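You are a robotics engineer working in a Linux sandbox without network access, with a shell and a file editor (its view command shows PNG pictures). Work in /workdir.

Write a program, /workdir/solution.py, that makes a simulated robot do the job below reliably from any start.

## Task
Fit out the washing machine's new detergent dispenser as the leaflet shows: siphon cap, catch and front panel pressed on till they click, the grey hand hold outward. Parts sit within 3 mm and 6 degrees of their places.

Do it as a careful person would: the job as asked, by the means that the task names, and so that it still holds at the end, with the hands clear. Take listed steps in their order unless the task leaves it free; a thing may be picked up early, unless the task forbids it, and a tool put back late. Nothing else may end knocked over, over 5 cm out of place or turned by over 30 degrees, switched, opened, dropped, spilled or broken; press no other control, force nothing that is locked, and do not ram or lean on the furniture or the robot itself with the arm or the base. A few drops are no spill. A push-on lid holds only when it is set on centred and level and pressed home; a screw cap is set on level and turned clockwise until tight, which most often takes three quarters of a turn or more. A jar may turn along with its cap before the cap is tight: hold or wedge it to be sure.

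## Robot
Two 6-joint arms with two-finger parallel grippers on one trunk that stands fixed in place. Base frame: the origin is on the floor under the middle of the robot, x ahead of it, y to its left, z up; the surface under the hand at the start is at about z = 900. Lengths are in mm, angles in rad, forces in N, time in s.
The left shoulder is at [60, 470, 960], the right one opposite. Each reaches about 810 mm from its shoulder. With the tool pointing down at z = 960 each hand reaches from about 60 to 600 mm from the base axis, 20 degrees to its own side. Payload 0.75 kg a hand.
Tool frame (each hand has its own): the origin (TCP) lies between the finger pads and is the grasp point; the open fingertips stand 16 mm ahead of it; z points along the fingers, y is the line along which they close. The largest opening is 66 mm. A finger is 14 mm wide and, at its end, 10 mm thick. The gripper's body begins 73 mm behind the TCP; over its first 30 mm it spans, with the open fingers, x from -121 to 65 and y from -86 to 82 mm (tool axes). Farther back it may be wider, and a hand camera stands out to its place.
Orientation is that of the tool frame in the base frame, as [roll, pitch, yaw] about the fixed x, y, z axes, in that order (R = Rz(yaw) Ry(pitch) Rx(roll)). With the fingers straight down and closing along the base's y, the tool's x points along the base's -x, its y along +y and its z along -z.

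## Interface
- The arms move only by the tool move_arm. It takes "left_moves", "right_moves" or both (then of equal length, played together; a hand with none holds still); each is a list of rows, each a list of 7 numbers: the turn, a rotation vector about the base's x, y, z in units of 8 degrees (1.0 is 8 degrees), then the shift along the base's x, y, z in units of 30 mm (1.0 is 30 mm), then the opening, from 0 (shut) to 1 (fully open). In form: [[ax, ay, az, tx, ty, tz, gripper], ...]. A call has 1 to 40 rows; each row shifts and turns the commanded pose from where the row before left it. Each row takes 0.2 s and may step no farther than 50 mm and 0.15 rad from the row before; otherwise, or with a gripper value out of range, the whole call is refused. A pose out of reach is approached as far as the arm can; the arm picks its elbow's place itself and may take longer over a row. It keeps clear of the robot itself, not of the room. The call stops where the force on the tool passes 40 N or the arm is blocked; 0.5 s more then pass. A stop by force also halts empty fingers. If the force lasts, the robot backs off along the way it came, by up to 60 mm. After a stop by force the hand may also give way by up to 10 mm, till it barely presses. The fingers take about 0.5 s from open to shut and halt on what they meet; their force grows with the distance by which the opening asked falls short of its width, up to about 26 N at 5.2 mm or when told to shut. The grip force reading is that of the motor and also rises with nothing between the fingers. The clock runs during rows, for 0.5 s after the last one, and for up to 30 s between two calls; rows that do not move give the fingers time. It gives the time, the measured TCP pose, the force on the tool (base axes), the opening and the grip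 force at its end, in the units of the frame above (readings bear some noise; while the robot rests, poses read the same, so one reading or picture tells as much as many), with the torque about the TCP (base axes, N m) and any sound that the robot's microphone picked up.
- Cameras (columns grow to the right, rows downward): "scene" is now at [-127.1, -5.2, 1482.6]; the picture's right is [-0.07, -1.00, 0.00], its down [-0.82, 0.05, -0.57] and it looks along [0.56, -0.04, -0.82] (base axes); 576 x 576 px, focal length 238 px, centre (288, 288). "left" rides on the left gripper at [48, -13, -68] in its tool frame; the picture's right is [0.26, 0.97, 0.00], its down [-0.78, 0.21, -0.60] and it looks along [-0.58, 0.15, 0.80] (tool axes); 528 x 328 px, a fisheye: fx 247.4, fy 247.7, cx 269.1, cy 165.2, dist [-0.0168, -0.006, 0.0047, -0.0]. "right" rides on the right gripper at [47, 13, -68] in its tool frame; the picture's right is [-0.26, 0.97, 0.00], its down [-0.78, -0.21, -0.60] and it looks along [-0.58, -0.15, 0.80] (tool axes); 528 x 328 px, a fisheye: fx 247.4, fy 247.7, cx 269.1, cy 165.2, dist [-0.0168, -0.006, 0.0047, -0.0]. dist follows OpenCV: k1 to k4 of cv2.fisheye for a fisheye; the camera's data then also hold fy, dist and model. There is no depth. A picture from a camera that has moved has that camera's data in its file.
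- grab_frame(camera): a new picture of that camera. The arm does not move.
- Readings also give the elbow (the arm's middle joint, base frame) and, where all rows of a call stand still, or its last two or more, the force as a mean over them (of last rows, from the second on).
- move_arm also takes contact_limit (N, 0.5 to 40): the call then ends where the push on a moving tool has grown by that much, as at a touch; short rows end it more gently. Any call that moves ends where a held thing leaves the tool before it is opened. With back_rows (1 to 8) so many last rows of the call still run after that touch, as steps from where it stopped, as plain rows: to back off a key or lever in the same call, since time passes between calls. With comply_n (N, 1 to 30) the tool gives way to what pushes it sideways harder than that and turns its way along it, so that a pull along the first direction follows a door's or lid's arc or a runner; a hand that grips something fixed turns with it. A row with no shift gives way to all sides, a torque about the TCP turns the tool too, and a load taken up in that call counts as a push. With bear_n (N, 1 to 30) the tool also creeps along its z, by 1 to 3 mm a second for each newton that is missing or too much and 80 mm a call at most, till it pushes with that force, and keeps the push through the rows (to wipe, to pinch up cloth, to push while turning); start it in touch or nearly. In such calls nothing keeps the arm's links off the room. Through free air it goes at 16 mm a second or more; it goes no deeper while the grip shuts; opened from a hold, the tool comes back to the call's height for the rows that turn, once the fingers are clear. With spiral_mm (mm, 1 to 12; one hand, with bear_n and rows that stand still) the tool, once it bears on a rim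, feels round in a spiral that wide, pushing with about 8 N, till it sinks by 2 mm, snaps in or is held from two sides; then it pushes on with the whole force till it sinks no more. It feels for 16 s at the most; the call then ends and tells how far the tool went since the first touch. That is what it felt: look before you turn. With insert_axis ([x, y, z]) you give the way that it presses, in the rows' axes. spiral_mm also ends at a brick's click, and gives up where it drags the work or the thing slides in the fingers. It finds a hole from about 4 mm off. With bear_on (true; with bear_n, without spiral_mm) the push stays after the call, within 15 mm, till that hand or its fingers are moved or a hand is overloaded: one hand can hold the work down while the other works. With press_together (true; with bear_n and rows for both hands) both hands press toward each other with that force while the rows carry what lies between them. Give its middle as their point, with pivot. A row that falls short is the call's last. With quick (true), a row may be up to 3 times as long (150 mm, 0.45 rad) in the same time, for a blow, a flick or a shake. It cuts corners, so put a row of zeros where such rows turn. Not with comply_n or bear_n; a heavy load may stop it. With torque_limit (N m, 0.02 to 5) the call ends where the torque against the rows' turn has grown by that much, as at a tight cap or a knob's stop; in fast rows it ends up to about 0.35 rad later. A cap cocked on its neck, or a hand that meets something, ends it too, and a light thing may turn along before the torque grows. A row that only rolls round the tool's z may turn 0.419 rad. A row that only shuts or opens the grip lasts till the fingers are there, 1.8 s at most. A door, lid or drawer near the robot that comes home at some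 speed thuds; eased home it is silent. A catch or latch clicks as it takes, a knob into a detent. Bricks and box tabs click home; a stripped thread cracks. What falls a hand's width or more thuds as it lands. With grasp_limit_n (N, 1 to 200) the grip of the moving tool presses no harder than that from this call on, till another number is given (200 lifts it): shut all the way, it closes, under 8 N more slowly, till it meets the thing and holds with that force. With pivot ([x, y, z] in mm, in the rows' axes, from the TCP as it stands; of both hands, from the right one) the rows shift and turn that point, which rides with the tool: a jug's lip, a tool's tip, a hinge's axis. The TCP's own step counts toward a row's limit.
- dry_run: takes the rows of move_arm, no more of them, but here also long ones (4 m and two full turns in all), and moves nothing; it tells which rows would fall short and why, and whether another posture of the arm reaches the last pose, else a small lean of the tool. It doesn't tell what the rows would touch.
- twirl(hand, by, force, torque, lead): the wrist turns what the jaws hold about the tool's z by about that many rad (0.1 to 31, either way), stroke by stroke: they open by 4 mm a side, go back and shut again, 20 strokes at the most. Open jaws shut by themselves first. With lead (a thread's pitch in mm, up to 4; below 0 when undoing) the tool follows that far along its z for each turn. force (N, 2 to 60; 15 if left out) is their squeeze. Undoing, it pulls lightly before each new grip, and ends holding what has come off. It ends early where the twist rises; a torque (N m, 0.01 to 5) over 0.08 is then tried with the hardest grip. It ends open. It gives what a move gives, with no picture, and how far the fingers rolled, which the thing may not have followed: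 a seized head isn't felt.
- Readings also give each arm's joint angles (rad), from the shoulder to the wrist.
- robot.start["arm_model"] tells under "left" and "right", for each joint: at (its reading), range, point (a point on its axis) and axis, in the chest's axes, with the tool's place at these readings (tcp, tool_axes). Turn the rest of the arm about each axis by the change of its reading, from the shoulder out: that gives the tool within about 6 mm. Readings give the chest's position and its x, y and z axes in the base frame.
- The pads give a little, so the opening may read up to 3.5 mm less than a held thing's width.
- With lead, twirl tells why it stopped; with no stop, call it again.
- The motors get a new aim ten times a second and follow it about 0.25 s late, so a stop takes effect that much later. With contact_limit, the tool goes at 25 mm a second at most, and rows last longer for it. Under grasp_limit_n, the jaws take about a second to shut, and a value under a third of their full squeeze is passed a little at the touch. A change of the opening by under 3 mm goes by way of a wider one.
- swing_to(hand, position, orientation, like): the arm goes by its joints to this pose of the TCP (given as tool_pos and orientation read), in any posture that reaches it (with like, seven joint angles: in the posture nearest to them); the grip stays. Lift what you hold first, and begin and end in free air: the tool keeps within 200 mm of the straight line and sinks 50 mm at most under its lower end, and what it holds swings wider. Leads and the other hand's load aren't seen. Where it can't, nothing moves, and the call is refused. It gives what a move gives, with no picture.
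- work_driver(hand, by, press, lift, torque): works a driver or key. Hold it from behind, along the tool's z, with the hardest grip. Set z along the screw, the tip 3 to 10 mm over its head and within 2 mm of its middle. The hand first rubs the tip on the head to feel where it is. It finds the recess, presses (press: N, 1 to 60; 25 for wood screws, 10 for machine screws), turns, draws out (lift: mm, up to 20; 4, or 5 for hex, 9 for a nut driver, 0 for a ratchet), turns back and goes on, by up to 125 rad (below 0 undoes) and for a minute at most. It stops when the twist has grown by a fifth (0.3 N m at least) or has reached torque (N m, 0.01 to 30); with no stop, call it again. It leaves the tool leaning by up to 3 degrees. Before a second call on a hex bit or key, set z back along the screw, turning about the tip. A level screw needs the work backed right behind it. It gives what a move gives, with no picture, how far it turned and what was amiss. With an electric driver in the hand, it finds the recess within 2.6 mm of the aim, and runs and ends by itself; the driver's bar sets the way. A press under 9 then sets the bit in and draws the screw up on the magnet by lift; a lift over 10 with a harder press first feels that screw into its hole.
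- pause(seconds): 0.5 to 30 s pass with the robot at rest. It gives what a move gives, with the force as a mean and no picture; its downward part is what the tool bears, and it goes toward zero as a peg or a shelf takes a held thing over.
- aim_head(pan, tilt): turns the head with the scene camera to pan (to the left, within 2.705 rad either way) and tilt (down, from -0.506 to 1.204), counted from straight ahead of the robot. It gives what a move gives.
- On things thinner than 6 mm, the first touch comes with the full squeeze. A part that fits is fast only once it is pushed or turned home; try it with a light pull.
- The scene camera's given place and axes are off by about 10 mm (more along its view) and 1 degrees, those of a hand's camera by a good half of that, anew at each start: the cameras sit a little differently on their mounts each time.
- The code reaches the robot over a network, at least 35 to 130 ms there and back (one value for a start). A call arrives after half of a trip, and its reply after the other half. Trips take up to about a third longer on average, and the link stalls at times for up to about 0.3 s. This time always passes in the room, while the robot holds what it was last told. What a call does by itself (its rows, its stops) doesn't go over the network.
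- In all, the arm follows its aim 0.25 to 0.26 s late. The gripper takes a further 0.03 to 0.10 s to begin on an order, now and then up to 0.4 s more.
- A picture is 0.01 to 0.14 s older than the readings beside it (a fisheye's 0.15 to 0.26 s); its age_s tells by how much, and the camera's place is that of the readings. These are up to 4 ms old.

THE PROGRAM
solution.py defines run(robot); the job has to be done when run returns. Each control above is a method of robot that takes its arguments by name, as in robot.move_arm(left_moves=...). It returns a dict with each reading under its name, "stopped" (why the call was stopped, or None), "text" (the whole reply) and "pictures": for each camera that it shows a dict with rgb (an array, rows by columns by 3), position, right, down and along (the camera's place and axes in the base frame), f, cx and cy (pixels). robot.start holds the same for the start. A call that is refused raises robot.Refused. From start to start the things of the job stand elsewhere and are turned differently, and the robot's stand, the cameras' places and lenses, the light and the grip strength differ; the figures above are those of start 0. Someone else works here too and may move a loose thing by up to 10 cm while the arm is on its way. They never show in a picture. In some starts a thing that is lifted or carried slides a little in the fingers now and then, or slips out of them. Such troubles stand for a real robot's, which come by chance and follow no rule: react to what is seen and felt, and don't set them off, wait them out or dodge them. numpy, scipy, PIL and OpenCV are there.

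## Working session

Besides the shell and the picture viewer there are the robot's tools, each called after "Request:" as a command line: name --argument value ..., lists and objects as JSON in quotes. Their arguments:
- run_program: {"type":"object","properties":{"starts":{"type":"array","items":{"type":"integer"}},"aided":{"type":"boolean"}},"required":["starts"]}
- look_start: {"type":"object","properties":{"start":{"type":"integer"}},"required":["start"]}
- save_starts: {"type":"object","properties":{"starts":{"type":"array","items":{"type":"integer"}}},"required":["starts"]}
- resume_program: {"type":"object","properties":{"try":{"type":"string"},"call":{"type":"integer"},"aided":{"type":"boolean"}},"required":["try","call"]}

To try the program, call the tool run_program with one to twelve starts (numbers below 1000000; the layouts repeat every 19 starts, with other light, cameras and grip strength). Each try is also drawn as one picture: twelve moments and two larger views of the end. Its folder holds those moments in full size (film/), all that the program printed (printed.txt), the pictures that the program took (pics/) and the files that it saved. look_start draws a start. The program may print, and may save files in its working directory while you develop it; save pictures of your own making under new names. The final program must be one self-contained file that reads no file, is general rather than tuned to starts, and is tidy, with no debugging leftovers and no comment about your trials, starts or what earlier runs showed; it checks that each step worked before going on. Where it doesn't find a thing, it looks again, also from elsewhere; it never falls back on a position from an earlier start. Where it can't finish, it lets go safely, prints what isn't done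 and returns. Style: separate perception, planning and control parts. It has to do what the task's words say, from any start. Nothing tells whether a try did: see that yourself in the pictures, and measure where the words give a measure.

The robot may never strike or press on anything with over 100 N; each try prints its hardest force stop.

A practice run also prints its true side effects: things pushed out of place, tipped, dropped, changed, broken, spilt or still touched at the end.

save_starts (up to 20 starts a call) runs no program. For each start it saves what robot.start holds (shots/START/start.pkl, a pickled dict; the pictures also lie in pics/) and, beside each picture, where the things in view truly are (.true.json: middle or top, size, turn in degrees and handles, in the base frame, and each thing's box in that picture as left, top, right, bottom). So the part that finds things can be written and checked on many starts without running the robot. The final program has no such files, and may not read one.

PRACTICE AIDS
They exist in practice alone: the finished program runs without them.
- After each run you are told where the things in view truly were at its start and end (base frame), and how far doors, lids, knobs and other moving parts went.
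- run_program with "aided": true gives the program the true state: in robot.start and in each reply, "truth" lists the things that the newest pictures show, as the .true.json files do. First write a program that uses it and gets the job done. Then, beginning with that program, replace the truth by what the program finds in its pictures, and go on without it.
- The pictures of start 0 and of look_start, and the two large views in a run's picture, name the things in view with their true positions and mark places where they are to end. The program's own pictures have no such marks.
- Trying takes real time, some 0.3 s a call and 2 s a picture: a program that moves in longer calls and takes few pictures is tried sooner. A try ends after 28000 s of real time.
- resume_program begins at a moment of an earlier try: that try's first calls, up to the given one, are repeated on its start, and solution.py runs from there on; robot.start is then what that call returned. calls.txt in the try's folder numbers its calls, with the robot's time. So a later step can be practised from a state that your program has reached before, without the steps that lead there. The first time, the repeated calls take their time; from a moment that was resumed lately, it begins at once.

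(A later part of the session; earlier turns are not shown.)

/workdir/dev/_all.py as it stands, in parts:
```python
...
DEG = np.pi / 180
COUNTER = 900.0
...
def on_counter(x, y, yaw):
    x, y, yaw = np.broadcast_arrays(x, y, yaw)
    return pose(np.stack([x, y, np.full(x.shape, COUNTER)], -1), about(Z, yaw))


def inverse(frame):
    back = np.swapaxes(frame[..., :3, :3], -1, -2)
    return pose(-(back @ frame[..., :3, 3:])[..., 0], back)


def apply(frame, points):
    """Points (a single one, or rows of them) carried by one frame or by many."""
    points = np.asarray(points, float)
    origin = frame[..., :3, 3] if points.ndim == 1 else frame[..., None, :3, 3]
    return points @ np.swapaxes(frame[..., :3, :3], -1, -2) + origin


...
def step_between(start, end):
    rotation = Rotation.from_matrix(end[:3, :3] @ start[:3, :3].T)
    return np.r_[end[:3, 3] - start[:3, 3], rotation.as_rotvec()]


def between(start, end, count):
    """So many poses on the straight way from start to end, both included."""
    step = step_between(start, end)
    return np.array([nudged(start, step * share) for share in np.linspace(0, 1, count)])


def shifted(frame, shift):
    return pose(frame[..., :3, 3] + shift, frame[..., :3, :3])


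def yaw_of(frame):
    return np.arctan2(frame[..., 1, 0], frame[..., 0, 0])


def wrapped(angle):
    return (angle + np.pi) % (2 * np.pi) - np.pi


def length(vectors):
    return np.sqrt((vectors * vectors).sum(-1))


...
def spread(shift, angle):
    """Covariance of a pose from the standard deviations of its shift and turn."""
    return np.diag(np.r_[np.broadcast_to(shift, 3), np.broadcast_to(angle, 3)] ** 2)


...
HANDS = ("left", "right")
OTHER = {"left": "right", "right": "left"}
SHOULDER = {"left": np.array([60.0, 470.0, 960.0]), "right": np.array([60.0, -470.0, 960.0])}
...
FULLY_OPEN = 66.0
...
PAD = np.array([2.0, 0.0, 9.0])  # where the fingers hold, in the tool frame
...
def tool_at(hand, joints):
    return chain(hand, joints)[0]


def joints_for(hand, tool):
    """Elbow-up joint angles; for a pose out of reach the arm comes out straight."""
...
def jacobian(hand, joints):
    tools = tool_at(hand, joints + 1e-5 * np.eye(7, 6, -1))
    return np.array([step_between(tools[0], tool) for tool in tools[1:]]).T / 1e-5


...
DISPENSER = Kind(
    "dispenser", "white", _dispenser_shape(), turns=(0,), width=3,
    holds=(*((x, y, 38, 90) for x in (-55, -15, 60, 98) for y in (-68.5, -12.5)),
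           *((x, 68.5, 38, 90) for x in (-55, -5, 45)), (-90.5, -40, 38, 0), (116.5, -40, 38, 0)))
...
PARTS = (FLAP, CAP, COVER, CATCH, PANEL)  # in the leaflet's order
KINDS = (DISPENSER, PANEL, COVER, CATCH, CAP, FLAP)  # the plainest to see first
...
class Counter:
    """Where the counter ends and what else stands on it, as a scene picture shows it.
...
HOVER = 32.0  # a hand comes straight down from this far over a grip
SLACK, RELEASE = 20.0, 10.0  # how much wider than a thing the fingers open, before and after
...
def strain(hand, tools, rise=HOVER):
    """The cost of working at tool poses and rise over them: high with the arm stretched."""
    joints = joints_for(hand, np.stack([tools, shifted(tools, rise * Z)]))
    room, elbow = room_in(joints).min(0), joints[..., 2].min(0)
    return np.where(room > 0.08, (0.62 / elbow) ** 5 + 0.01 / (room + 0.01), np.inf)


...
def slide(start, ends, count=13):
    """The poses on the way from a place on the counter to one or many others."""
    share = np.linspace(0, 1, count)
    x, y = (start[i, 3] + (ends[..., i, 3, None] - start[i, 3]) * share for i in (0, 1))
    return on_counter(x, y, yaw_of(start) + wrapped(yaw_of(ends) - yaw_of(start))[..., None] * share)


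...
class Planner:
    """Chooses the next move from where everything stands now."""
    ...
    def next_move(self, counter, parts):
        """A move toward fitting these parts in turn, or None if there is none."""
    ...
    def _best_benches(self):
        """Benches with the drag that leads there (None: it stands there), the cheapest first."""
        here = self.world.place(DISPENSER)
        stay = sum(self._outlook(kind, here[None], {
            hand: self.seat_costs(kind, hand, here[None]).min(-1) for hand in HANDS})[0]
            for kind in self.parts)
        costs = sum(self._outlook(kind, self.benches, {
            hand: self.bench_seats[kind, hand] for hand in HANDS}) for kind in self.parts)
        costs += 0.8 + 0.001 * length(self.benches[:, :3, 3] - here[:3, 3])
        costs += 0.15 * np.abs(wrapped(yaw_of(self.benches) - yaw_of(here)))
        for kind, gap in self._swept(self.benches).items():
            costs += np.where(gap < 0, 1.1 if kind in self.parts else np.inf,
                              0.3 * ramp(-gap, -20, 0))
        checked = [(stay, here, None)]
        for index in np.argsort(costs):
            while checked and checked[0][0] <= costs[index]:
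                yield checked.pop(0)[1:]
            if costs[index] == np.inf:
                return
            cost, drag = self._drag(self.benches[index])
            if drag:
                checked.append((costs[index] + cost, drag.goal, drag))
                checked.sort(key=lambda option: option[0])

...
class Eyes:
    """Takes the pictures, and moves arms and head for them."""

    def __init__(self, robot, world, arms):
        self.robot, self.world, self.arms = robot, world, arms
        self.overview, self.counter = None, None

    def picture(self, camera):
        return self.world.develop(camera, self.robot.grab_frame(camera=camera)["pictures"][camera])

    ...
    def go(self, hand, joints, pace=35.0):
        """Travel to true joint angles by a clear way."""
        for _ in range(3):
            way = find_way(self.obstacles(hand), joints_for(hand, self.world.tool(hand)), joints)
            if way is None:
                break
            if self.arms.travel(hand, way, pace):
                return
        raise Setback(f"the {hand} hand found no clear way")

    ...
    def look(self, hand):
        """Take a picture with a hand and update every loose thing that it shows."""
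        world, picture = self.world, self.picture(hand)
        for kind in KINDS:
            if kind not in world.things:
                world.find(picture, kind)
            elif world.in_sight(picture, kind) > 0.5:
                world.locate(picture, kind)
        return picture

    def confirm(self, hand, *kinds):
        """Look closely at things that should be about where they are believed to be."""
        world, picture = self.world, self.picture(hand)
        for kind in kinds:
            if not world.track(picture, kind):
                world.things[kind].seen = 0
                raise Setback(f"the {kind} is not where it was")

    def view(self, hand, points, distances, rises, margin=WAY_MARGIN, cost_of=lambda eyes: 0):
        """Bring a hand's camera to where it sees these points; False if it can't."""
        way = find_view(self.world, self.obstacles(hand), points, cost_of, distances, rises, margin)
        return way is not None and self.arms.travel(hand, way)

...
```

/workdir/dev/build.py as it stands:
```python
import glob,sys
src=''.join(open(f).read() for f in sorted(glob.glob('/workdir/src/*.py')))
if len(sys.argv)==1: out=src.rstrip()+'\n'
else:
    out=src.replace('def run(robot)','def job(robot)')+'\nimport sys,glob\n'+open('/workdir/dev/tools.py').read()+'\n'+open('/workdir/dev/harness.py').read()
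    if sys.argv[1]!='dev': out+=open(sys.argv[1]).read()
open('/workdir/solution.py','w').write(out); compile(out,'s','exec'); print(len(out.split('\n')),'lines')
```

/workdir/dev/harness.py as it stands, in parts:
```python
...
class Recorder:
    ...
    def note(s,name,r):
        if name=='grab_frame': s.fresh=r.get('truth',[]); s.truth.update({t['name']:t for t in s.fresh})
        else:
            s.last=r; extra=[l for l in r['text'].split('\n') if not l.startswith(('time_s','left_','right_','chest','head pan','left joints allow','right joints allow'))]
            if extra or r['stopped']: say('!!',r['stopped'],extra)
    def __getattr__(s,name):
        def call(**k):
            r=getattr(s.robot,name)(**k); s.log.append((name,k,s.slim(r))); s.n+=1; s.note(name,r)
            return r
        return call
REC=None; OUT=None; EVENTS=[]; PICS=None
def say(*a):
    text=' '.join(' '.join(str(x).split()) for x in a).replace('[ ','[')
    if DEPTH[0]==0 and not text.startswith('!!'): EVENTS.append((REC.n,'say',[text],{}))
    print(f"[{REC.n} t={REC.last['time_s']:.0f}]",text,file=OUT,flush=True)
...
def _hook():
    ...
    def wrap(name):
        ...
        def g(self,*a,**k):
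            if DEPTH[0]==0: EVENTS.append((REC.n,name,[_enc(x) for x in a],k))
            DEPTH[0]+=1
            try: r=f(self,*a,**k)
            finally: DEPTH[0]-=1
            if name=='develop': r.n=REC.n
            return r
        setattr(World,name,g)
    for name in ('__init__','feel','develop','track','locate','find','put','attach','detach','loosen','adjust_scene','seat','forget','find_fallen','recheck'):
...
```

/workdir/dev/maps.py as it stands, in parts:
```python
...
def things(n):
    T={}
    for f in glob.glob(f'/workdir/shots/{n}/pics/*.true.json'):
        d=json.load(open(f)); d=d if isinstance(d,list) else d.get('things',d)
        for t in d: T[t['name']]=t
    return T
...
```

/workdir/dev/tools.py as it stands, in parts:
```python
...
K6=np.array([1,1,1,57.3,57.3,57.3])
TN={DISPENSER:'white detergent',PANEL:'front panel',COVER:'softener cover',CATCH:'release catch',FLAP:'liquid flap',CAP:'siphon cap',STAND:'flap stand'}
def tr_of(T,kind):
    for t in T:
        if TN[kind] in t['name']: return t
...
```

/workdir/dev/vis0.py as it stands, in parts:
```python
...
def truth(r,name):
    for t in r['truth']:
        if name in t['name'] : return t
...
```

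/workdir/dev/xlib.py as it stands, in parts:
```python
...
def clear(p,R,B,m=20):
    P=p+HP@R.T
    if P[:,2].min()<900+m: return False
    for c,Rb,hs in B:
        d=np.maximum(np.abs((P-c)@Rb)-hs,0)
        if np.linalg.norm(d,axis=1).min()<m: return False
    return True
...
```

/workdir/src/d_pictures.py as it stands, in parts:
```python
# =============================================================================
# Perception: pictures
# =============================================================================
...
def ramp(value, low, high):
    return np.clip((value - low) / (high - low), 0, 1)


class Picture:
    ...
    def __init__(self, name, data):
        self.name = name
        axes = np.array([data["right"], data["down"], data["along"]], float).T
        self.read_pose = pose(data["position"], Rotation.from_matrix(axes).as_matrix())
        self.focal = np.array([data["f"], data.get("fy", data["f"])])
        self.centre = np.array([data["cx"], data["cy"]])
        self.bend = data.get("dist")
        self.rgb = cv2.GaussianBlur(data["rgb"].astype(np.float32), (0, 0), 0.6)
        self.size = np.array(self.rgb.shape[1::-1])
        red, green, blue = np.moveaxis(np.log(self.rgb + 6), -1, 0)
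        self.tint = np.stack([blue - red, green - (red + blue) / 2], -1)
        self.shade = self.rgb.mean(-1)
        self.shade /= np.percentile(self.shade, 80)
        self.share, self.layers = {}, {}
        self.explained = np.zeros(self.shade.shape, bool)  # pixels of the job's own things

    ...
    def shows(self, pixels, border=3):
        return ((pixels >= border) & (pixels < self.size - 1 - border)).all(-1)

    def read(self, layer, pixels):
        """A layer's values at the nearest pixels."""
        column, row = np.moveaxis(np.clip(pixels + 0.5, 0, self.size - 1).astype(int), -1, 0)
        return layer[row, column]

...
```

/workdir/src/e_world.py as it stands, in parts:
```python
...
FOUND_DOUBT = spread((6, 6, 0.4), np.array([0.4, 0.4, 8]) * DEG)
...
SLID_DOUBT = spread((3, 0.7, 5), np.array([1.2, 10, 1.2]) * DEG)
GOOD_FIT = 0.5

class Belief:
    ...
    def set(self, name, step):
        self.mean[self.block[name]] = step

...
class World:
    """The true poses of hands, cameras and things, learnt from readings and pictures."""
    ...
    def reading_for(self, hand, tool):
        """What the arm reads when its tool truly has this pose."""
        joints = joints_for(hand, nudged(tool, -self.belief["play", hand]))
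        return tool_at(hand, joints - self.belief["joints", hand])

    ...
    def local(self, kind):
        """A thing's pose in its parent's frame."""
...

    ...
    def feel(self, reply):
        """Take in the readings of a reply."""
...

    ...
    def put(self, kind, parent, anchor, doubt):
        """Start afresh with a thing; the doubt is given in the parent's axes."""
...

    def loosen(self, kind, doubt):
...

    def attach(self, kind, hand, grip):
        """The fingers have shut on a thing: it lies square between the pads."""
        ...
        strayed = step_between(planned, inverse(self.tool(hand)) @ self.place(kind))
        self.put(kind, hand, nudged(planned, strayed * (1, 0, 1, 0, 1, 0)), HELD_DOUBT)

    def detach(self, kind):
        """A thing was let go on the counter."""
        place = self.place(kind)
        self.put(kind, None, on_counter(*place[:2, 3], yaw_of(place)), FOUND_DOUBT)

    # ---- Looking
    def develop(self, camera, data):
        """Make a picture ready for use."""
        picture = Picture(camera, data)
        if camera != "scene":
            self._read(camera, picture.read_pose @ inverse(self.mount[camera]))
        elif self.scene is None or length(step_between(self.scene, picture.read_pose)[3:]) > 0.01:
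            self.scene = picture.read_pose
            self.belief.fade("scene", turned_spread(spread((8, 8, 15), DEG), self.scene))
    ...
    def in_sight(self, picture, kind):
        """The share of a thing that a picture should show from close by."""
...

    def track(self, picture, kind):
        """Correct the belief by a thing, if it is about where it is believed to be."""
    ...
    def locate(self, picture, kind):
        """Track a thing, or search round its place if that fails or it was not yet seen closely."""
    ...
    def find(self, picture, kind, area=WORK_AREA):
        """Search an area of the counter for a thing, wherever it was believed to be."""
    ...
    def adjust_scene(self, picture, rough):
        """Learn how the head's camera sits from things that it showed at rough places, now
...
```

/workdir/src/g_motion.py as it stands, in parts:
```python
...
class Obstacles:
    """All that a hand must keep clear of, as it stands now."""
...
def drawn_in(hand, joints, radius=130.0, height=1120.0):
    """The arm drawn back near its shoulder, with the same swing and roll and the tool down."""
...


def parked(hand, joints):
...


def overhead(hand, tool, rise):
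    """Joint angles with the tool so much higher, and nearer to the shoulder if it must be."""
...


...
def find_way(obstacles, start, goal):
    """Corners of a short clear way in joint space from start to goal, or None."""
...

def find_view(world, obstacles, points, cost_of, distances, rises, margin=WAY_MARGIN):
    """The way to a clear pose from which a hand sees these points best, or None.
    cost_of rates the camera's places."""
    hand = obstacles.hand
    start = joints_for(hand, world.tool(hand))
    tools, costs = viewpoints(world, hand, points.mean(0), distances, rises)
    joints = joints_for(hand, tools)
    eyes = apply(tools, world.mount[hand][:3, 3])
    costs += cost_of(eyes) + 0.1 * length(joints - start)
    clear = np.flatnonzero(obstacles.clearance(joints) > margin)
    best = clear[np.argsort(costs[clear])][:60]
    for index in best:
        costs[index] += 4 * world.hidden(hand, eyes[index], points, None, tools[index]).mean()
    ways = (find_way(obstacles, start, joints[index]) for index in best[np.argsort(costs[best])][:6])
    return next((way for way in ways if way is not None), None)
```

```bash
cd /workdir; cat > src/i_arms.py <<'EOF'
# =============================================================================
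# Control: the arms
# =============================================================================
FRICTION = np.array([2.6, 17.5, 5.4, 1.8, 2.7, 3.7]) * 1e-3  # how far each joint trails its command
STIFFNESS = np.array([60, 135, 230, 20, 45, 10]) * 1e3  # N mm for each rad
ROW_SHIFT, ROW_TURN, MOST_ROWS = 30.0, 8 * DEG, 40


class Setback(Exception):
    """A step did not go as planned; the job goes on from a fresh look."""


class Arms:
    """Moves the soft arms, commanding each joint ahead by what its friction will hold back."""

    def __init__(self, robot, world):
        self.robot, self.world = robot, world
        self.command = dict(world.reading)
        self.sag = {hand: np.zeros(6) for hand in HANDS}
        self.grip = {hand: min(1.0, world.opening[hand] / FULLY_OPEN) for hand in HANDS}
        self.reply = robot.start
        self.clicks = 0

    def joints(self, hand):
        return joints_for(hand, self.world.reading[hand])

    def has_lost(self, hand):
        """Whether the fingers have shut further than the thing that they held allows."""
        kind = self.world.held_by(hand)
        return kind is not None and self.grip[hand] == 0 and self.world.opening[hand] < kind.width / 2

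    def _call(self, hand, steps, **options):
        rows = [[*map(float, np.r_[step[3:] / ROW_TURN, step[:3] / ROW_SHIFT]), self.grip[hand]]
                for step in steps]
        self.reply = self.robot.move_arm(**{f"{hand}_moves": rows}, **options)
        self.world.feel(self.reply)
        self.clicks += any(line.startswith("heard") and ("snap" in line or "click" in line)
                           for line in self.reply["text"].splitlines())
        went = not self.reply["stopped"] and "out of reach" not in self.reply["text"]
        self.command[hand] = (functools.reduce(nudged, steps, self.command[hand]) if went
                              else tool_at(hand, self.joints(hand) + self.sag[hand]))
        if self.has_lost(hand):
            raise Setback(f"the {self.world.held_by(hand)} has slipped out")
        return went

    def drive(self, hand, aims, pace, **options):
        """Command these joint angles in turn, at so many mm a row; False if it was stopped."""
        start, steps = joints_for(hand, self.command[hand]), []
        for aim in aims:
            tools = tool_at(hand, np.linspace(start, aim, 9))
            longest = np.max([(length(step[:3]) / pace, length(step[3:]) / min(0.13, pace / 150))
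                              for step in map(step_between, tools, tools[1:])])
            tools = tool_at(hand, np.linspace(start, aim, 2 + int(8 * longest)))
            steps += map(step_between, tools, tools[1:])
            start = aim
        steps.append(np.zeros(6))
        return all(self._call(hand, steps[first:first + MOST_ROWS], **options)
                   for first in range(0, len(steps), MOST_ROWS))

    def follow(self, hand, way, pace=35.0, free=True, **options):
        """Go through joint angles, given as the arm reads them. In free air, what the arm
        then misses is put down to its sag."""
        now = self.joints(hand)
        lead, aims = joints_for(hand, self.command[hand]) - now - self.sag[hand], []
        for joints in way:
            lead = np.where(np.abs(joints - now) > 1e-3, FRICTION * np.sign(joints - now), lead)
            aims.append(joints + lead + self.sag[hand])
            now = joints
        went = self.drive(hand, aims, pace, **options)
        if went and free:
            missed = way[-1] - self.joints(hand)
            self.sag[hand] += missed * (0.4 + 0.6 * ramp(np.abs(missed), 0.003, 0.012))
        return went

    def travel(self, hand, way, pace=35.0):
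        """Go along a planned way of true joint angles."""
        return self.follow(hand, way[1:] - self.world.belief["joints", hand], pace)

    def move(self, hand, tools, pace=15.0, **options):
        """Bring the tool truly through these poses, on straight lines."""
        start, way = self.world.tool(hand), []
        for tool in tools:
            way += list(between(start, tool, 2 + int(length(tool[:3, 3] - start[:3, 3]) / 20))[1:])
            start = tool
        return self.follow(hand, [joints_for(hand, self.world.reading_for(hand, tool))
                                  for tool in way], pace, **options)

    def rise(self, hand, height):
        return self.move(hand, [shifted(self.world.tool(hand), height * Z)], pace=8.0)

    def miss(self, hand, goal, point=PAD):
        """How far a point that rides with the tool is from its goal, sideways and in height,
        and by what angle the tool is off."""
        tool = self.world.tool(hand)
        shift = apply(tool, point) - apply(goal, point)
        return length(shift[:2]), shift[2], length(step_between(goal, tool)[3:])

    def settle(self, hand, goal, point=PAD, sideways=1.0, height=2.0, tries=6):
        """Move to a pose and correct till the tool rests there."""
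        for _ in range(tries):
            aside, over, angle = self.miss(hand, goal, point)
            if aside < sideways and abs(over) < height and angle < 1.2 * DEG:
                return True
            self.move(hand, [goal], pace=10.0)
        aside, over, _ = self.miss(hand, goal, point)
        return aside < 2 * sideways and abs(over) < 2 * height

    def push(self, hand, force):
        """Command each joint so far beyond where it is that the tool pushes with this force."""
        joints = self.joints(hand)
        torque = jacobian(hand, joints)[:3].T @ force
        lead = torque / STIFFNESS + FRICTION * np.tanh(torque / STIFFNESS / FRICTION)
        return self.drive(hand, [joints + self.sag[hand] + lead], pace=8.0)

    def open_to(self, hand, opening):
        self.grip[hand] = float(np.clip(opening / FULLY_OPEN, 0, 1))
        self._call(hand, [np.zeros(6)] * 3)


EOF
cat > src/j_skills.py <<'EOF'
# =============================================================================
# Control: looking
# =============================================================================
class Eyes:
    """Takes the pictures, and moves arms and head for them."""

    def __init__(self, robot, world, arms):
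        self.robot, self.world, self.arms = robot, world, arms
        self.overview, self.counter = None, None

    def picture(self, camera):
        return self.world.develop(camera, self.robot.grab_frame(camera=camera)["pictures"][camera])

    def obstacles(self, hand, **options):
        return Obstacles(self.world, self.counter, hand, **options)

    def go(self, hand, joints, pace=35.0):
        """Travel to true joint angles by a clear way."""
        for _ in range(3):
            way = find_way(self.obstacles(hand), joints_for(hand, self.world.tool(hand)), joints)
            if way is None:
                break
            if self.arms.travel(hand, way, pace):
                return
        raise Setback(f"the {hand} hand found no clear way")

    def park(self, hand):
        goal = parked(hand, self.arms.joints(hand))
        if length(goal - self.arms.joints(hand)) > 0.15:
            self.go(hand, goal)

    def draw_back(self):
        """Draw both arms straight back from where they start, and face the counter."""
        for hand in HANDS:
            self.world.develop(hand, self.robot.start["pictures"][hand])
        for hand in HANDS:
            joints = self.arms.joints(hand)
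            self.arms.follow(hand, [drawn_in(hand, joints), parked(hand, joints)])
        self.world.feel(self.robot.aim_head(pan=0.0, tilt=0.85))

    def look_over(self):
        """Look for what is missing with the head's camera, and map the counter."""
        if self.counter is not None:
            for hand in HANDS:
                self.park(hand)
        world, self.overview = self.world, self.picture("scene")
        for kind in KINDS:
            if kind not in world.things:
                world.find(self.overview, kind)
        self.counter = Counter(world, self.overview)

    def look(self, hand):
        """Take a picture with a hand and update every loose thing that it shows."""
        world, picture = self.world, self.picture(hand)
        for kind in KINDS:
            if kind not in world.things:
                world.find(picture, kind)
            elif world.things[kind].parent is None and world.in_sight(picture, kind) > 0.5:
                world.locate(picture, kind)

    def confirm(self, hand, *kinds):
        """Look closely at things that should be about where they are believed to be."""
        world, picture = self.world, self.picture(hand)
        for kind in kinds:
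            if not world.track(picture, kind):
                world.things[kind].seen = 0
                raise Setback(f"the {kind} is not where it was")

    def view(self, points, distances, rises, margin=40):
        """Look at these points with the nearer hand; False if it can't get there."""
        hand = min(HANDS, key=lambda hand: length(points.mean(0) - SHOULDER[hand]))
        way = find_view(self.world, self.obstacles(hand), points, distances, rises, margin)
        if way is None:
            self.park(OTHER[hand])
            way = find_view(self.world, self.obstacles(hand), points, distances, rises, margin)
        if way is None or not self.arms.travel(hand, way):
            return False
        self.look(hand)
        return True

    def survey(self):
        """Look closely at every thing that was not yet seen so where it now stands."""
        world = self.world
        rough = {kind: world.place(kind) for kind, thing in world.things.items()
                 if kind in KINDS and not thing.seen}
        for kind in rough:
            for rises in ((55, 65), (40, 75), (30, 45)):
                if not world.things[kind].seen:
                    self.view(apply(world.place(kind), kind.shape.balls[:, :3]), (200, 240, 280), rises)
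            if not world.things[kind].seen:
                world.forget(kind)
        if rough and not self.overview.used:
            world.adjust_scene(self.overview, rough)
        self.overview.used = True
        self.counter = Counter(world, self.overview)

    def sweep(self, y):
        """Look from high up at a strip of the counter."""
        xs = self.counter.edge + np.array([60, 260])
        self.view(np.array([(x, y + aside, COUNTER) for x in xs for aside in (-80, 80)]),
                  (300, 350), (55, 70), margin=70)

    def find_all(self):
        """See to it that the place of every thing is known; False if one can't be found."""
        searches = [self.look_over] * 2 + [functools.partial(self.sweep, y) for y in range(250, -800, -200)]
        for search in searches:
            if self.overview is not None:
                self.survey()
            if all(kind in self.world.things for kind in KINDS):
                return True
            search()
        return False


EOF
cat > src/k_hands.py <<'EOF'
# =============================================================================
# Control: handling
# =============================================================================
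# How far to aim beside the seat at each try, along the tool's x and y.
ENTRY_AIMS = ((0, 0), (0, 0), (1.3, 0), (-1.3, 0), (0, 1.3), (0, -1.3))
ENTRY_DEPTH = 7.0
PRESSES = (8, 13, 18, 23, 28)


class Hands:
    """Takes things, and draws them along, sets them down or fits them."""

    def __init__(self, world, arms, eyes):
        self.world, self.arms, self.eyes = world, arms, eyes

    def carry_out(self, move):
        self.eyes.park(OTHER[move.hand])
        origin = None
        try:
            origin = self.take(move)
            if move.kind is DISPENSER:
                self.drag(move)
            else:
                self.arms.rise(move.hand, HOVER)
                self.eyes.confirm(move.hand, move.kind)
                (self.fit if move.fits else self.set_down)(move)
        except Setback as setback:
            say('setback', setback)
            self.free_hand(replace(move, goal=origin, fits=False))
            raise

    def free_hand(self, move):
        """After a setback, put back what the hand still holds, and get it clear."""
        world, arms, hand, kind = self.world, self.arms, move.hand, move.kind
        if arms.has_lost(hand):
            world.forget(kind)
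        elif world.held_by(hand) is DISPENSER:
            self.let_go(move)
        elif world.held_by(hand):
            self.set_down(move)
        arms.open_to(hand, kind.width + SLACK)
        height = world.tool(hand)[2, 3] - COUNTER
        if height < 110:
            arms.travel(hand, np.array([joints_for(hand, world.tool(hand)),
                                        overhead(hand, world.tool(hand), min(HOVER, 110 - height)),
                                        overhead(hand, world.tool(hand), 110 - height)]), pace=15.0)

    def take(self, move):
        """Shut the fingers on a thing; gives the place where it stood."""
        world, arms, hand, kind = self.world, self.arms, move.hand, move.kind
        planned = tool = world.place(kind) @ move.grip
        arms.open_to(hand, kind.width + SLACK)
        for rise in (75, HOVER):
            self.eyes.go(hand, overhead(hand, tool, rise))
            self.eyes.confirm(hand, kind)
            tool = world.place(kind) @ move.grip
            if length(step_between(planned, tool) * (1, 1, 1, 100, 100, 100)) > 35:
                raise Setback(f"the {kind} has been moved")
        arms.settle(hand, shifted(tool, 20 * Z), sideways=2.0, height=4.0)
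        if not arms.settle(hand, tool, sideways=1.3, height=1.5):
            raise Setback(f"the hand did not get to the {kind}")
        self.eyes.confirm(hand, kind)
        origin = world.place(kind)
        arms.open_to(hand, 0)
        say('closed', world.opening[hand], arms.reply[f'{hand}_gripper_force'])
        if abs(world.opening[hand] + 0.7 - kind.width) > min(3, kind.width / 2):
            world.things[kind].seen = 0
            raise Setback(f"the fingers did not close on the {kind}")
        world.attach(kind, hand, move.grip)
        return origin

    def let_go(self, move, seated=False):
        hand, arms = move.hand, self.arms
        arms.push(hand, 0 * Z)
        arms.open_to(hand, move.kind.width + RELEASE)
        self.world.detach(move.kind, move.goal if seated else None)
        arms.rise(hand, HOVER)

    def drag(self, move):
        world, hand = self.world, move.hand
        way = slide(world.place(DISPENSER), move.goal)
        tools = shifted(way @ inverse(world.local(DISPENSER)), -1.5 * Z)
        self.arms.move(hand, tools[1:], pace=12.0, free=False)
        self.let_go(move)
        self.eyes.confirm(hand, DISPENSER)

    def set_down(self, move):
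        world, hand, kind = self.world, move.hand, move.kind
        self.eyes.go(hand, overhead(hand, move.goal @ inverse(world.local(kind)), HOVER), pace=25.0)
        self.eyes.confirm(hand, kind)
        tool = move.goal @ inverse(world.local(kind))
        self.arms.settle(hand, shifted(tool, 10 * Z), sideways=3)
        self.arms.move(hand, [shifted(tool, -4 * Z)], pace=5.0, free=False)
        self.let_go(move)
        self.eyes.confirm(hand, kind)

    # ---- Fitting
    def _over_seat(self, move, rise, aim=(0, 0)):
        """The tool's pose with the held part so far over its seat."""
        tool = (self.world.place(DISPENSER) @ shifted(move.goal, rise * Z)
                @ inverse(self.world.local(move.kind)))
        return shifted(tool, tool[:3, :2] @ aim * (1, 1, 0))

    def _off_seat(self, move):
        """How far the part is from its seat: sideways, in height and by what angle."""
        world = self.world
        step = step_between(world.place(DISPENSER) @ move.goal, world.place(move.kind))
        return length(step[:2]), step[2], length(step[3:5] if len(move.kind.turns) > 2 else step[3:])

    def tell(self, move, what):
        world = self.world
        e = step_between(move.goal, inverse(world.place(DISPENSER)) @ world.place(move.kind)) * K6
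        say(what, e, 'F', np.array(self.arms.reply[f'{move.hand}_contact_force']), world.opening[move.hand])

    def fit(self, move):
        world, hand, kind = self.world, move.hand, move.kind
        self.eyes.go(hand, overhead(hand, self._over_seat(move, kind.entry), 35), pace=25.0)
        for aim in ENTRY_AIMS:
            self.eyes.confirm(hand, kind, DISPENSER)
            self.align(move, aim)
            if self.enter(move, aim) and self.press_home(move):
                break
            say('JAM', kind)
            self.arms.rise(hand, kind.entry + 14 - self._off_seat(move)[1])
        else:
            raise Setback(f"the {kind} does not go in")
        self.let_go(move, seated=True)
        self.eyes.confirm(hand, DISPENSER, kind)
        self.tell(move, f'SEATED {kind}')
        aside, over, angle = self._off_seat(move)
        if aside > 3 or abs(over) > 4 or angle > 5 * DEG:
            raise Setback(f"the {kind} does not sit right")

    def align(self, move, aim):
        """Bring the part just over its guides, looking again till it is there."""
        world, arms, hand, kind = self.world, self.arms, move.hand, move.kind
        for rise, sideways in ((14, 2.5), (5, 1.0), (5, 1.0), (5, 1.0)):
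            foot = world.local(kind)[:3, 3]
            if strain(hand, self._over_seat(move, 0), kind.entry + 14) == np.inf:
                raise Setback(f"the {kind} can't reach its seat as it is held")
            arms.settle(hand, self._over_seat(move, kind.entry + rise, aim), foot, sideways)
            self.eyes.confirm(hand, kind, DISPENSER)
            aside, _, angle = arms.miss(hand, self._over_seat(move, kind.entry + rise, aim), foot)
            say('miss', np.array([aside, angle * 57]))
            if rise < 10 and aside < 1.5 and angle < 2 * DEG:
                return

    def enter(self, move, aim):
        """Lower the part into its guides; False if it stops on their rim."""
        hand, kind = move.hand, move.kind
        self.tell(move, 'aligned')
        for rise in (kind.entry + 1, kind.entry - 3, kind.entry - ENTRY_DEPTH):
            self.arms.move(hand, [self._over_seat(move, rise, aim)], pace=4.0, free=rise > kind.entry)
            self.tell(move, f'rise {rise}')
        self.eyes.confirm(hand, kind, DISPENSER)
        self.tell(move, 'seen')
        _, over, angle = self._off_seat(move)
        return over < kind.entry - ENTRY_DEPTH / 2 and angle < 4 * DEG

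    def press_home(self, move):
        """Push the part down to its seat, harder and harder if it has to click."""
        arms, hand, kind = self.arms, move.hand, move.kind
        clicks = arms.clicks
        arms.move(hand, [self._over_seat(move, rise) for rise in (2, -3)], pace=4.0, free=False)
        self.tell(move, 'down')
        for force in PRESSES if kind.clicks else PRESSES[:2]:
            if arms.clicks > clicks or not kind.clicks and self._off_seat(move)[1] < 2.5:
                break
            went = arms.push(hand, -force * Z)
            self.tell(move, f'push {force}')
            if not went:
                break
        return arms.clicks > clicks if kind.clicks else self._off_seat(move)[1] < 3.5


EOF
cat > src/l_job.py <<'EOF'
# =============================================================================
# Control: the job
# =============================================================================
MOST_MOVES = 30


def run(robot):
    world = World(robot.start)
    arms = Arms(robot, world)
    eyes = Eyes(robot, world, arms)
    hands = Hands(world, arms, eyes)
    eyes.draw_back()
    parts, planner = list(PARTS), None
    for _ in range(MOST_MOVES):
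        try:
            if not parts or not eyes.find_all():
                break
            planner = planner or Planner(world, eyes.counter.edge)
            move = planner.next_move(eyes.counter, parts)
            if move is None:
                break
            say('MOVE', move.kind, move.hand, 'fits' if move.fits else '', move.goal[:2, 3], round(yaw_of(move.goal) / DEG), 'lean', round(np.arccos(-move.grip[2, 2]) / DEG))
            hands.carry_out(move)
            if move.fits:
                parts.remove(move.kind)
        except Setback as setback:
            print(f"Setback: {setback}.")
    for hand in HANDS:
        eyes.park(hand)
    print("Not fitted: " + ", ".join(map(str, parts)) + "." if parts else "All parts are fitted.")
EOF
python3 - <<'EOF'
p='src/e_world.py'; s=open(p).read()
a=s.index('    def detach(self, kind):'); b=s.index('    # ---- Looking')
s=s[:a]+'''    def detach(self, kind, seat=None):
        """A thing was let go, on the counter or at a seat in the dispenser's frame."""
        if seat is None:
            place = self.place(kind)
            self.put(kind, None, on_counter(*place[:2, 3], yaw_of(place)), FOUND_DOUBT)
        else:
            self.put(kind, DISPENSER, seat, SEATED_DOUBT)
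            self.loosen(DISPENSER, PUSHED_DOUBT)

    def forget(self, kind):
        del self.things[kind]

    def held_by(self, hand):
        return next((kind for kind, thing in self.things.items() if thing.parent == hand), None)

'''+s[b:]
s=s.replace('''GOOD_FIT = 0.5''','''SEATED_DOUBT = spread(2, 3 * DEG)
PUSHED_DOUBT = spread((2, 2, 0), (0, 0, DEG))
GOOD_FIT = 0.5''')
open(p,'w').write(s)
p='src/d_pictures.py'; s=open(p).read()
s=s.replace("        self.share, self.layers = {}, {}\n","        self.share, self.layers, self.used = {}, {}, False\n")
open(p,'w').write(s)
p='src/g_motion.py'; s=open(p).read()
s=s.replace("points, cost_of, distances","points, distances").replace('''best, or None.
    cost_of rates the camera's places."""''','best, or None."""').replace("costs += cost_of(eyes) + 0.1","costs += 0.1")
open(p,'w').write(s)
p='dev/harness.py'; s=open(p).read()
s=s.replace("""s.truth.update({t['name']:t for t in s.fresh})""","s.moved(); s.truth.update({t['name']:t for t in s.fresh})")
s=s.replace("'head pan',","'head pan','stops so far',")
s=s.replace("    def __getattr__(s,name):","""    def moved(s):
        for t in s.fresh:
            o=s.truth.get(t['name'])
            if o and 'centre' in t and not (WORLD and any(TN[k] in t['name'] and (th.parent is not None or k in TOUCHED) for k,th in WORLD[0].things.items())):
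                d=np.array(t['centre'])-o['centre']; dy=wrapped((t.get('yaw',0)-o.get('yaw',0))*DEG)/DEG
                if length(d)>5 or abs(dy)>8 and 'siphon' not in t['name']: say('!! TRUTH',t['name'],'moved',d,round(dy),'to',np.array(t['centre']))
        for k in list(TOUCHED):
            if tr_of(s.fresh,k): TOUCHED.discard(k)
    def __getattr__(s,name):""")
s=s.replace("REC=None;","WORLD=[]; TOUCHED=set(); REC=None;")
s=s.replace("            if name=='develop': r.n=REC.n","            if name=='develop': r.n=REC.n\n            if name=='__init__': WORLD.append(self)\n            if name=='detach': TOUCHED.add(a[0])")
open(p,'w').write(s)
EOF
python3 dev/build.py dev
```

```text
2042 lines
```

Request:
run_program --starts '[1,0]' --aided true

```text
start 1: the program ran to its end; ended at 394 s after 236 calls; force stops 0; side effects: none; picture: runs/014_start1/film.png
truly, at the start (base frame, mm): white detergent dispenser middle [417.0, 104.0, 925.0], turned -45.0 degrees; blue liquid flap middle [366.0, -316.0, 936.0], turned -99.0 degrees; purple softener cover middle [423.0, -107.0, 914.0], turned 11.0 degrees; blue siphon cap middle [461.0, -296.0, 926.0], turned -82.0 degrees; green release catch middle [428.0, -482.0, 911.0], turned 95.0 degrees; dispenser front panel middle [418.0, -173.0, 934.0], turned -87.0 degrees; flap stand middle [366.0, -316.0, 911.0], turned -99.0 degrees; oven mode dial middle [249.0, -360.0, 798.0], turned to 0.0 degrees (shut 0.0, open 270.0); floor spray bottle head middle [639.0, 167.0, 1036.0], turned -78.0 degrees; floor spray bottle trigger middle [632.0, 197.0, 1114.0], turned to -0.0 degrees (shut 0.0, open 20.0); floor spray bottle middle [640.0, 160.0, 1003.0], turned -78.0 degrees; top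 drawer middle [506.0, 35.0, 772.0], slid to 0.0 (shut 0.0, open 475.0); sponge middle [630.0, -370.0, 916.0]
truly, at the end (base frame, mm): white detergent dispenser middle [372.0, -103.0, 925.0], turned -87.0 degrees; blue liquid flap middle [334.0, -138.0, 934.0], turned 93.0 degrees; purple softener cover middle [384.0, -71.0, 948.0], turned 93.0 degrees; blue siphon cap middle [390.0, -183.0, 936.0], turned 163.0 degrees; green release catch middle [430.0, -188.0, 951.0], turned -87.0 degrees; dispenser front panel middle [366.0, 9.0, 940.0], turned -87.0 degrees; leaflet middle [419.0, 564.0, 1033.0], turned -92.0 degrees; flap stand middle [366.0, -316.0, 911.0], turned -99.0 degrees; oven mode dial middle [249.0, -360.0, 798.0], turned to 0.0 degrees (shut 0.0, open 270.0); oven temperature dial middle [249.0, -700.0, 798.0], turned to 0.0 degrees (shut 0.0, open 260.0)
truly, parts that move: oven mode dial turns from 0 (shut) to 270 (open) degrees: 0 at the start, 0 to 0 on the way, 0 at the end; floor spray bottle trigger turns from 0 (shut) to 20 (open) degrees: -0 at the start, -0 to -0 on the way, -0 at the end; top drawer slides from 0 (shut) to 475 (open) mm: 0 at the start, 0 to 0 on the way, 0 at the end; oven temperature dial turns from 0 (shut) to 260 (open) degrees: 0 at the start, 0 to 0 on the way, 0 at the end; second drawer slides from 0 (shut) to 475 (open) mm: 0 at the start, 0 to 0 on the way, 0 at the end; oven door turns from 0 (shut) to 88 (open) degrees: -0 at the start, -0 to -0 on the way, -0 at the end
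All parts are fitted.
cpu 68

start 0: the program ran to its end; ended at 483 s after 346 calls; force stops 0; side effects: none; picture: runs/014_start0/film.png
truly, at the start (base frame, mm): white detergent dispenser middle [466.0, 134.0, 925.0], turned -81.0 degrees; blue liquid flap middle [387.0, -419.0, 936.0], turned -62.0 degrees; purple softener cover middle [465.0, -284.0, 914.0], turned -147.0 degrees; blue siphon cap middle [472.0, -160.0, 926.0], turned -77.0 degrees; green release catch middle [366.0, -334.0, 911.0], turned -116.0 degrees; dispenser front panel middle [343.0, -120.0, 934.0], turned -158.0 degrees; leaflet middle [405.0, 531.0, 1033.0], turned -89.0 degrees; spare mop pad middle [615.0, 547.0, 905.0]; flap stand middle [387.0, -420.0, 911.0], turned -62.0 degrees; oven mode dial middle [249.0, -360.0, 798.0], turned to 0.0 degrees (shut 0.0, open 270.0); floor spray bottle trigger middle [632.0, 197.0, 1114.0], turned to -0.0 degrees (shut 0.0, open 20.0); floor spray bottle head middle [639.0, 167.0, 1036.0], turned -78.0 degrees; floor spray bottle middle [640.0, 160.0, 1003.0], turned -78.0 degrees; sponge middle [630.0, -370.0, 916.0]
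truly, at the end (base frame, mm): white detergent dispenser middle [431.0, -94.0, 925.0], turned -74.0 degrees; blue liquid flap middle [401.0, -137.0, 934.0], turned -74.0 degrees; purple softener cover middle [434.0, -59.0, 948.0], turned -74.0 degrees; blue siphon cap middle [466.0, -168.0, 936.0], turned -77.0 degrees; green release catch middle [506.0, -163.0, 952.0], turned -74.0 degrees; dispenser front panel middle [400.0, 14.0, 940.0], turned -74.0 degrees; leaflet middle [405.0, 531.0, 1033.0], turned -89.0 degrees; flap stand middle [386.0, -419.0, 911.0], turned -61.0 degrees; oven mode dial middle [249.0, -360.0, 798.0], turned to 0.0 degrees (shut 0.0, open 270.0); oven temperature dial middle [249.0, -700.0, 798.0], turned to 0.0 degrees (shut 0.0, open 260.0)
truly, parts that move: oven mode dial turns from 0 (shut) to 270 (open) degrees: 0 at the start, 0 to 0 on the way, 0 at the end; floor spray bottle trigger turns from 0 (shut) to 20 (open) degrees: -0 at the start, -0 to -0 on the way, -0 at the end; oven temperature dial turns from 0 (shut) to 260 (open) degrees: 0 at the start, 0 to 0 on the way, 0 at the end; top drawer slides from 0 (shut) to 475 (open) mm: 0 at the start, 0 to 0 on the way, 0 at the end; second drawer slides from 0 (shut) to 475 (open) mm: 0 at the start, 0 to 0 on the way, 0 at the end
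All parts are fitted.
cpu 82
```

```bash
cd /workdir; for r in 014_start1 014_start0; do echo == $r; grep -vE "\] see |miss|rise|aligned" runs/$r/log.txt | cut -c1-150; done
```

```text
== 014_start1
[12 t=48] MOVE cover right  [468. -390.] 30 lean 0
[23 t=70] closed 8.8 32.9
[33 t=85] MOVE front panel right  [318. -450.] 180 lean 0
[42 t=98] closed 25.0 33.4
[53 t=117] MOVE dispenser left  [368. -120.] -90 lean 24
[65 t=135] closed 2.3 33.8
[70 t=146] MOVE flap right fits [33. -40.5] 0 lean 0
[80 t=164] closed 8.9 33.4
[100 t=190] seen [0.3 0.3 34.5 -0.6 -0.1 0.3] F [0.8 1.4 6. ] 8.9
[101 t=194] down [0.9 -1.2 -1.5 -0.4 -0.1 -0.1] F [1.8 0.3 7.3] 8.9
[105 t=199] SEATED flap [0.4 0.2 1. 1.1 -0. -0.2] F [0. 1.9 -8.5] 19.6
[105 t=199] MOVE siphon cap right fits [81. 13.4] 0 lean 0
[114 t=217] closed 17.6 33.0
[129 t=239] seen [1. 1.2 22.3 -0.1 -0.2 -0.1] F [2.6 1.3 6.3] 17.6
[130 t=242] !! None ['heard: snap']
[130 t=242] down [1. 0.3 2.7 0.6 0.2 -0.5] F [4.6 3.1 22.6] 17.6
[134 t=248] SEATED siphon cap [0.8 1.1 2.5 0.5 -0.2 0. ] F [0.4 0.7 -8.5] 28.5
[134 t=248] MOVE cover right fits [-32. 13.1] 180 lean 12
[144 t=262] closed 9.0 32.8
[156 t=276] seen [3.7 -0.1 13.5 -0.5 -0.9 -0.2] F [-5.8 -7.2 0. ] 9.0
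[156 t=276] JAM cover
[170 t=291] seen [0.1 0.5 6.3 -1.7 -1.2 0.2] F [-1.4 1.4 5. ] 9.0
[171 t=294] down [-2. 1.7 3. 0.3 0.5 0.2] F [0.5 2.3 10.4] 9.1
[172 t=296] push 8 [-1.8 1.7 2.9 0.3 0.5 0.1] F [-1.2 -0.5 18.1] 9.1
[173 t=297] push 13 [-1.6 1.7 2.8 0.3 0.4 0.2] F [2.1 4. 25.9] 9.1
[177 t=303] SEATED cover [-0.3 0.7 3.2 -0. 0.7 -0.4] F [0.4 0.7 -8. ] 19.8
[177 t=303] MOVE catch right fits [88. 53.5] 0 lean 0
[188 t=318] closed 15.7 32.9
[200 t=335] seen [0. 0.2 5.1 0.2 -0.2 -0.4] F [0.4 -1.1 5.7] 15.7
[201 t=337] !! None ['heard: snap']
[201 t=337] down [0.9 0.5 -0.4 -0. 0.2 0. ] F [4.8 4.6 12.7] 15.7
[205 t=342] SEATED catch [-0.4 -0.2 -0. 0.3 -0.6 0.3] F [1.3 0.3 -8. ] 26.9
[205 t=342] MOVE front panel right fits [-108. -0.] 0 lean 36
[215 t=358] closed 25.1 32.7
[229 t=377] seen [-0.5 1.8 22.8 -0.3 -0.1 0. ] F [-3.7 -6.7 0.1] 25.1
[230 t=380] down [-1. -0.4 -0.1 0.3 0.6 0.2] F [1.9 4.7 7.9] 25.1
[231 t=382] !! None ['heard: snap']
[231 t=382] push 8 [-1. -0.6 -1.3 0. 0.8 0.3] F [6.6 16.2 20.8] 25.1
[235 t=387] SEATED front panel [-1.2 -0.3 -0.5 -0.1 0.6 -0.2] F [-0.1 0.3 -9.6] 36.1
== 014_start0
[10 t=37] MOVE front panel right  [521. -360.] 150 lean 12
[22 t=65] closed 25.1 26.5
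[32 t=80] MOVE siphon cap right  [446. -480.] 120 lean 12
[42 t=92] closed 17.6 26.0
[54 t=111] MOVE dispenser right  [421. -90.] -75 lean 36
[68 t=131] closed 2.8 26.2
[73 t=141] MOVE flap right fits [33. -40.5] 180 lean 12
[82 t=156] closed 9.0 25.5
[95 t=172] seen [0.3 -0.1 35.1 0.1 0.1 0.2] F [4.7 4.7 7. ] 9.0
[96 t=175] down [0.5 0.3 -0.8 0.1 -0.1 -0.2] F [2.9 1.7 8. ] 9.0
[100 t=180] SEATED flap [0.3 0. -2.1 -1.1 0.2 -0.2] F [-1.5 -0.8 -9.9] 19.9
[100 t=180] MOVE siphon cap right fits [81. 13.4] -180 lean 12
[110 t=193] closed 17.8 26.1
[124 t=210] seen [0.3 0.2 29.6 0.3 0.1 -0.1] F [3.6 3.5 12.8] 17.6
[124 t=210] JAM siphon cap
[135 t=221] seen [-0.3 0.1 30. 0.4 0.1 0.1] F [3.2 1.3 10.7] 17.6
[135 t=221] JAM siphon cap
[147 t=234] seen [0.9 -0.3 29.4 -0.3 0.1 0.3] F [11.1 8.7 16.4] 17.7
[147 t=234] JAM siphon cap
[157 t=244] seen [0.4 -0.1 29.3 -3.2 -1.7 -0.3] F [10.9 7.8 16.8] 17.7
[157 t=244] JAM siphon cap
[170 t=258] seen [-0.6 -0.1 30.1 -1.1 -1. 0.1] F [7.5 6. 15. ] 17.7
[170 t=258] JAM siphon cap
[183 t=272] seen [1.1 -0.7 25.2 0.1 -0.3 0.1] F [2.3 3.7 8.2] 17.7
[184 t=275] !! None ['heard: snap']
[184 t=275] down [0.7 1.2 2.2 0.8 0.2 0.7] F [9. 6.3 16.1] 17.7
[188 t=280] SEATED siphon cap [0.7 -1.4 2.9 0.9 0.1 0. ] F [-1.8 -1.3 -9.9] 27.9
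[188 t=280] MOVE cover right fits [-32. 13.1] 180 lean 24
[198 t=291] closed 8.9 26.1
[216 t=314] seen [0. 3.2 15.6 1. -0.4 -0.2] F [4.7 3.3 14.4] 8.9
[216 t=314] JAM cover
[226 t=324] seen [-0.4 0.5 5.4 -2. 0.1 0.2] F [9.2 8.1 1.4] 8.9
[227 t=328] down [-1.6 1.1 2.3 0.4 0.5 0.1] F [8.3 4.4 15.5] 9.0
[231 t=333] SEATED cover [-1.3 0.6 1.9 0.9 2. -0.3] F [-6.2 -3.4 -8.7] 20.1
[231 t=333] MOVE catch right fits [88. 53.5] -180 lean 24
[240 t=348] closed 16.1 25.7
[256 t=366] seen [-1.7 0.4 9.3 -0.2 0. -0.4] F [5.4 1.8 9.3] 16.1
[256 t=366] JAM catch
[266 t=377] seen [-1.6 0.3 9.1 -0.1 -0.1 -0.3] F [12.4 2.7 11.2] 16.1
[266 t=377] JAM catch
[278 t=389] seen [-2.4 0.7 10.3 0.8 0.5 -0.2] F [7.1 3.3 9.9] 16.1
[278 t=389] JAM catch
[295 t=407] seen [-0.4 -0. 6.4 0.2 -0.5 -0.3] F [22.2 11.7 3. ] 16.1
[296 t=410] down [-0.4 1.2 0.6 0.6 -0. 0.1] F [5.5 2.4 8. ] 16.1
[297 t=412] !! None ['heard: snap']
[297 t=412] push 8 [0.1 1.4 -0.7 0.7 -0.2 0.1] F [-1.2 0.6 14.7] 16.1
[298 t=413] !! None ['heard: pop']
[301 t=417] SEATED catch [-0.4 -1.1 0.5 -0.9 -0.1 0. ] F [-5.9 -3.1 -9.3] 27.3
[301 t=417] MOVE front panel right fits [-108. 0.] 0 lean 24
[311 t=432] closed 25.2 26.9
[325 t=452] seen [-0.6 2.2 28.8 0.3 0. -0.1] F [7. 9.9 9.1] 25.2
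[325 t=452] JAM front panel
[340 t=467] seen [0.2 1.6 18.7 -0.2 -0.2 -0.1] F [15.9 28.1 4.7] 25.2
[341 t=471] !! None ['heard: snap']
[341 t=471] down [0.1 1.2 1.6 0.9 0.4 0.1] F [8.1 15.8 17.6] 25.2
[345 t=476] SEATED front panel [-0.3 0.4 0.5 -0.1 -0.2 -0.1] F [-2.3 -2.9 -9.9] 36.3
```

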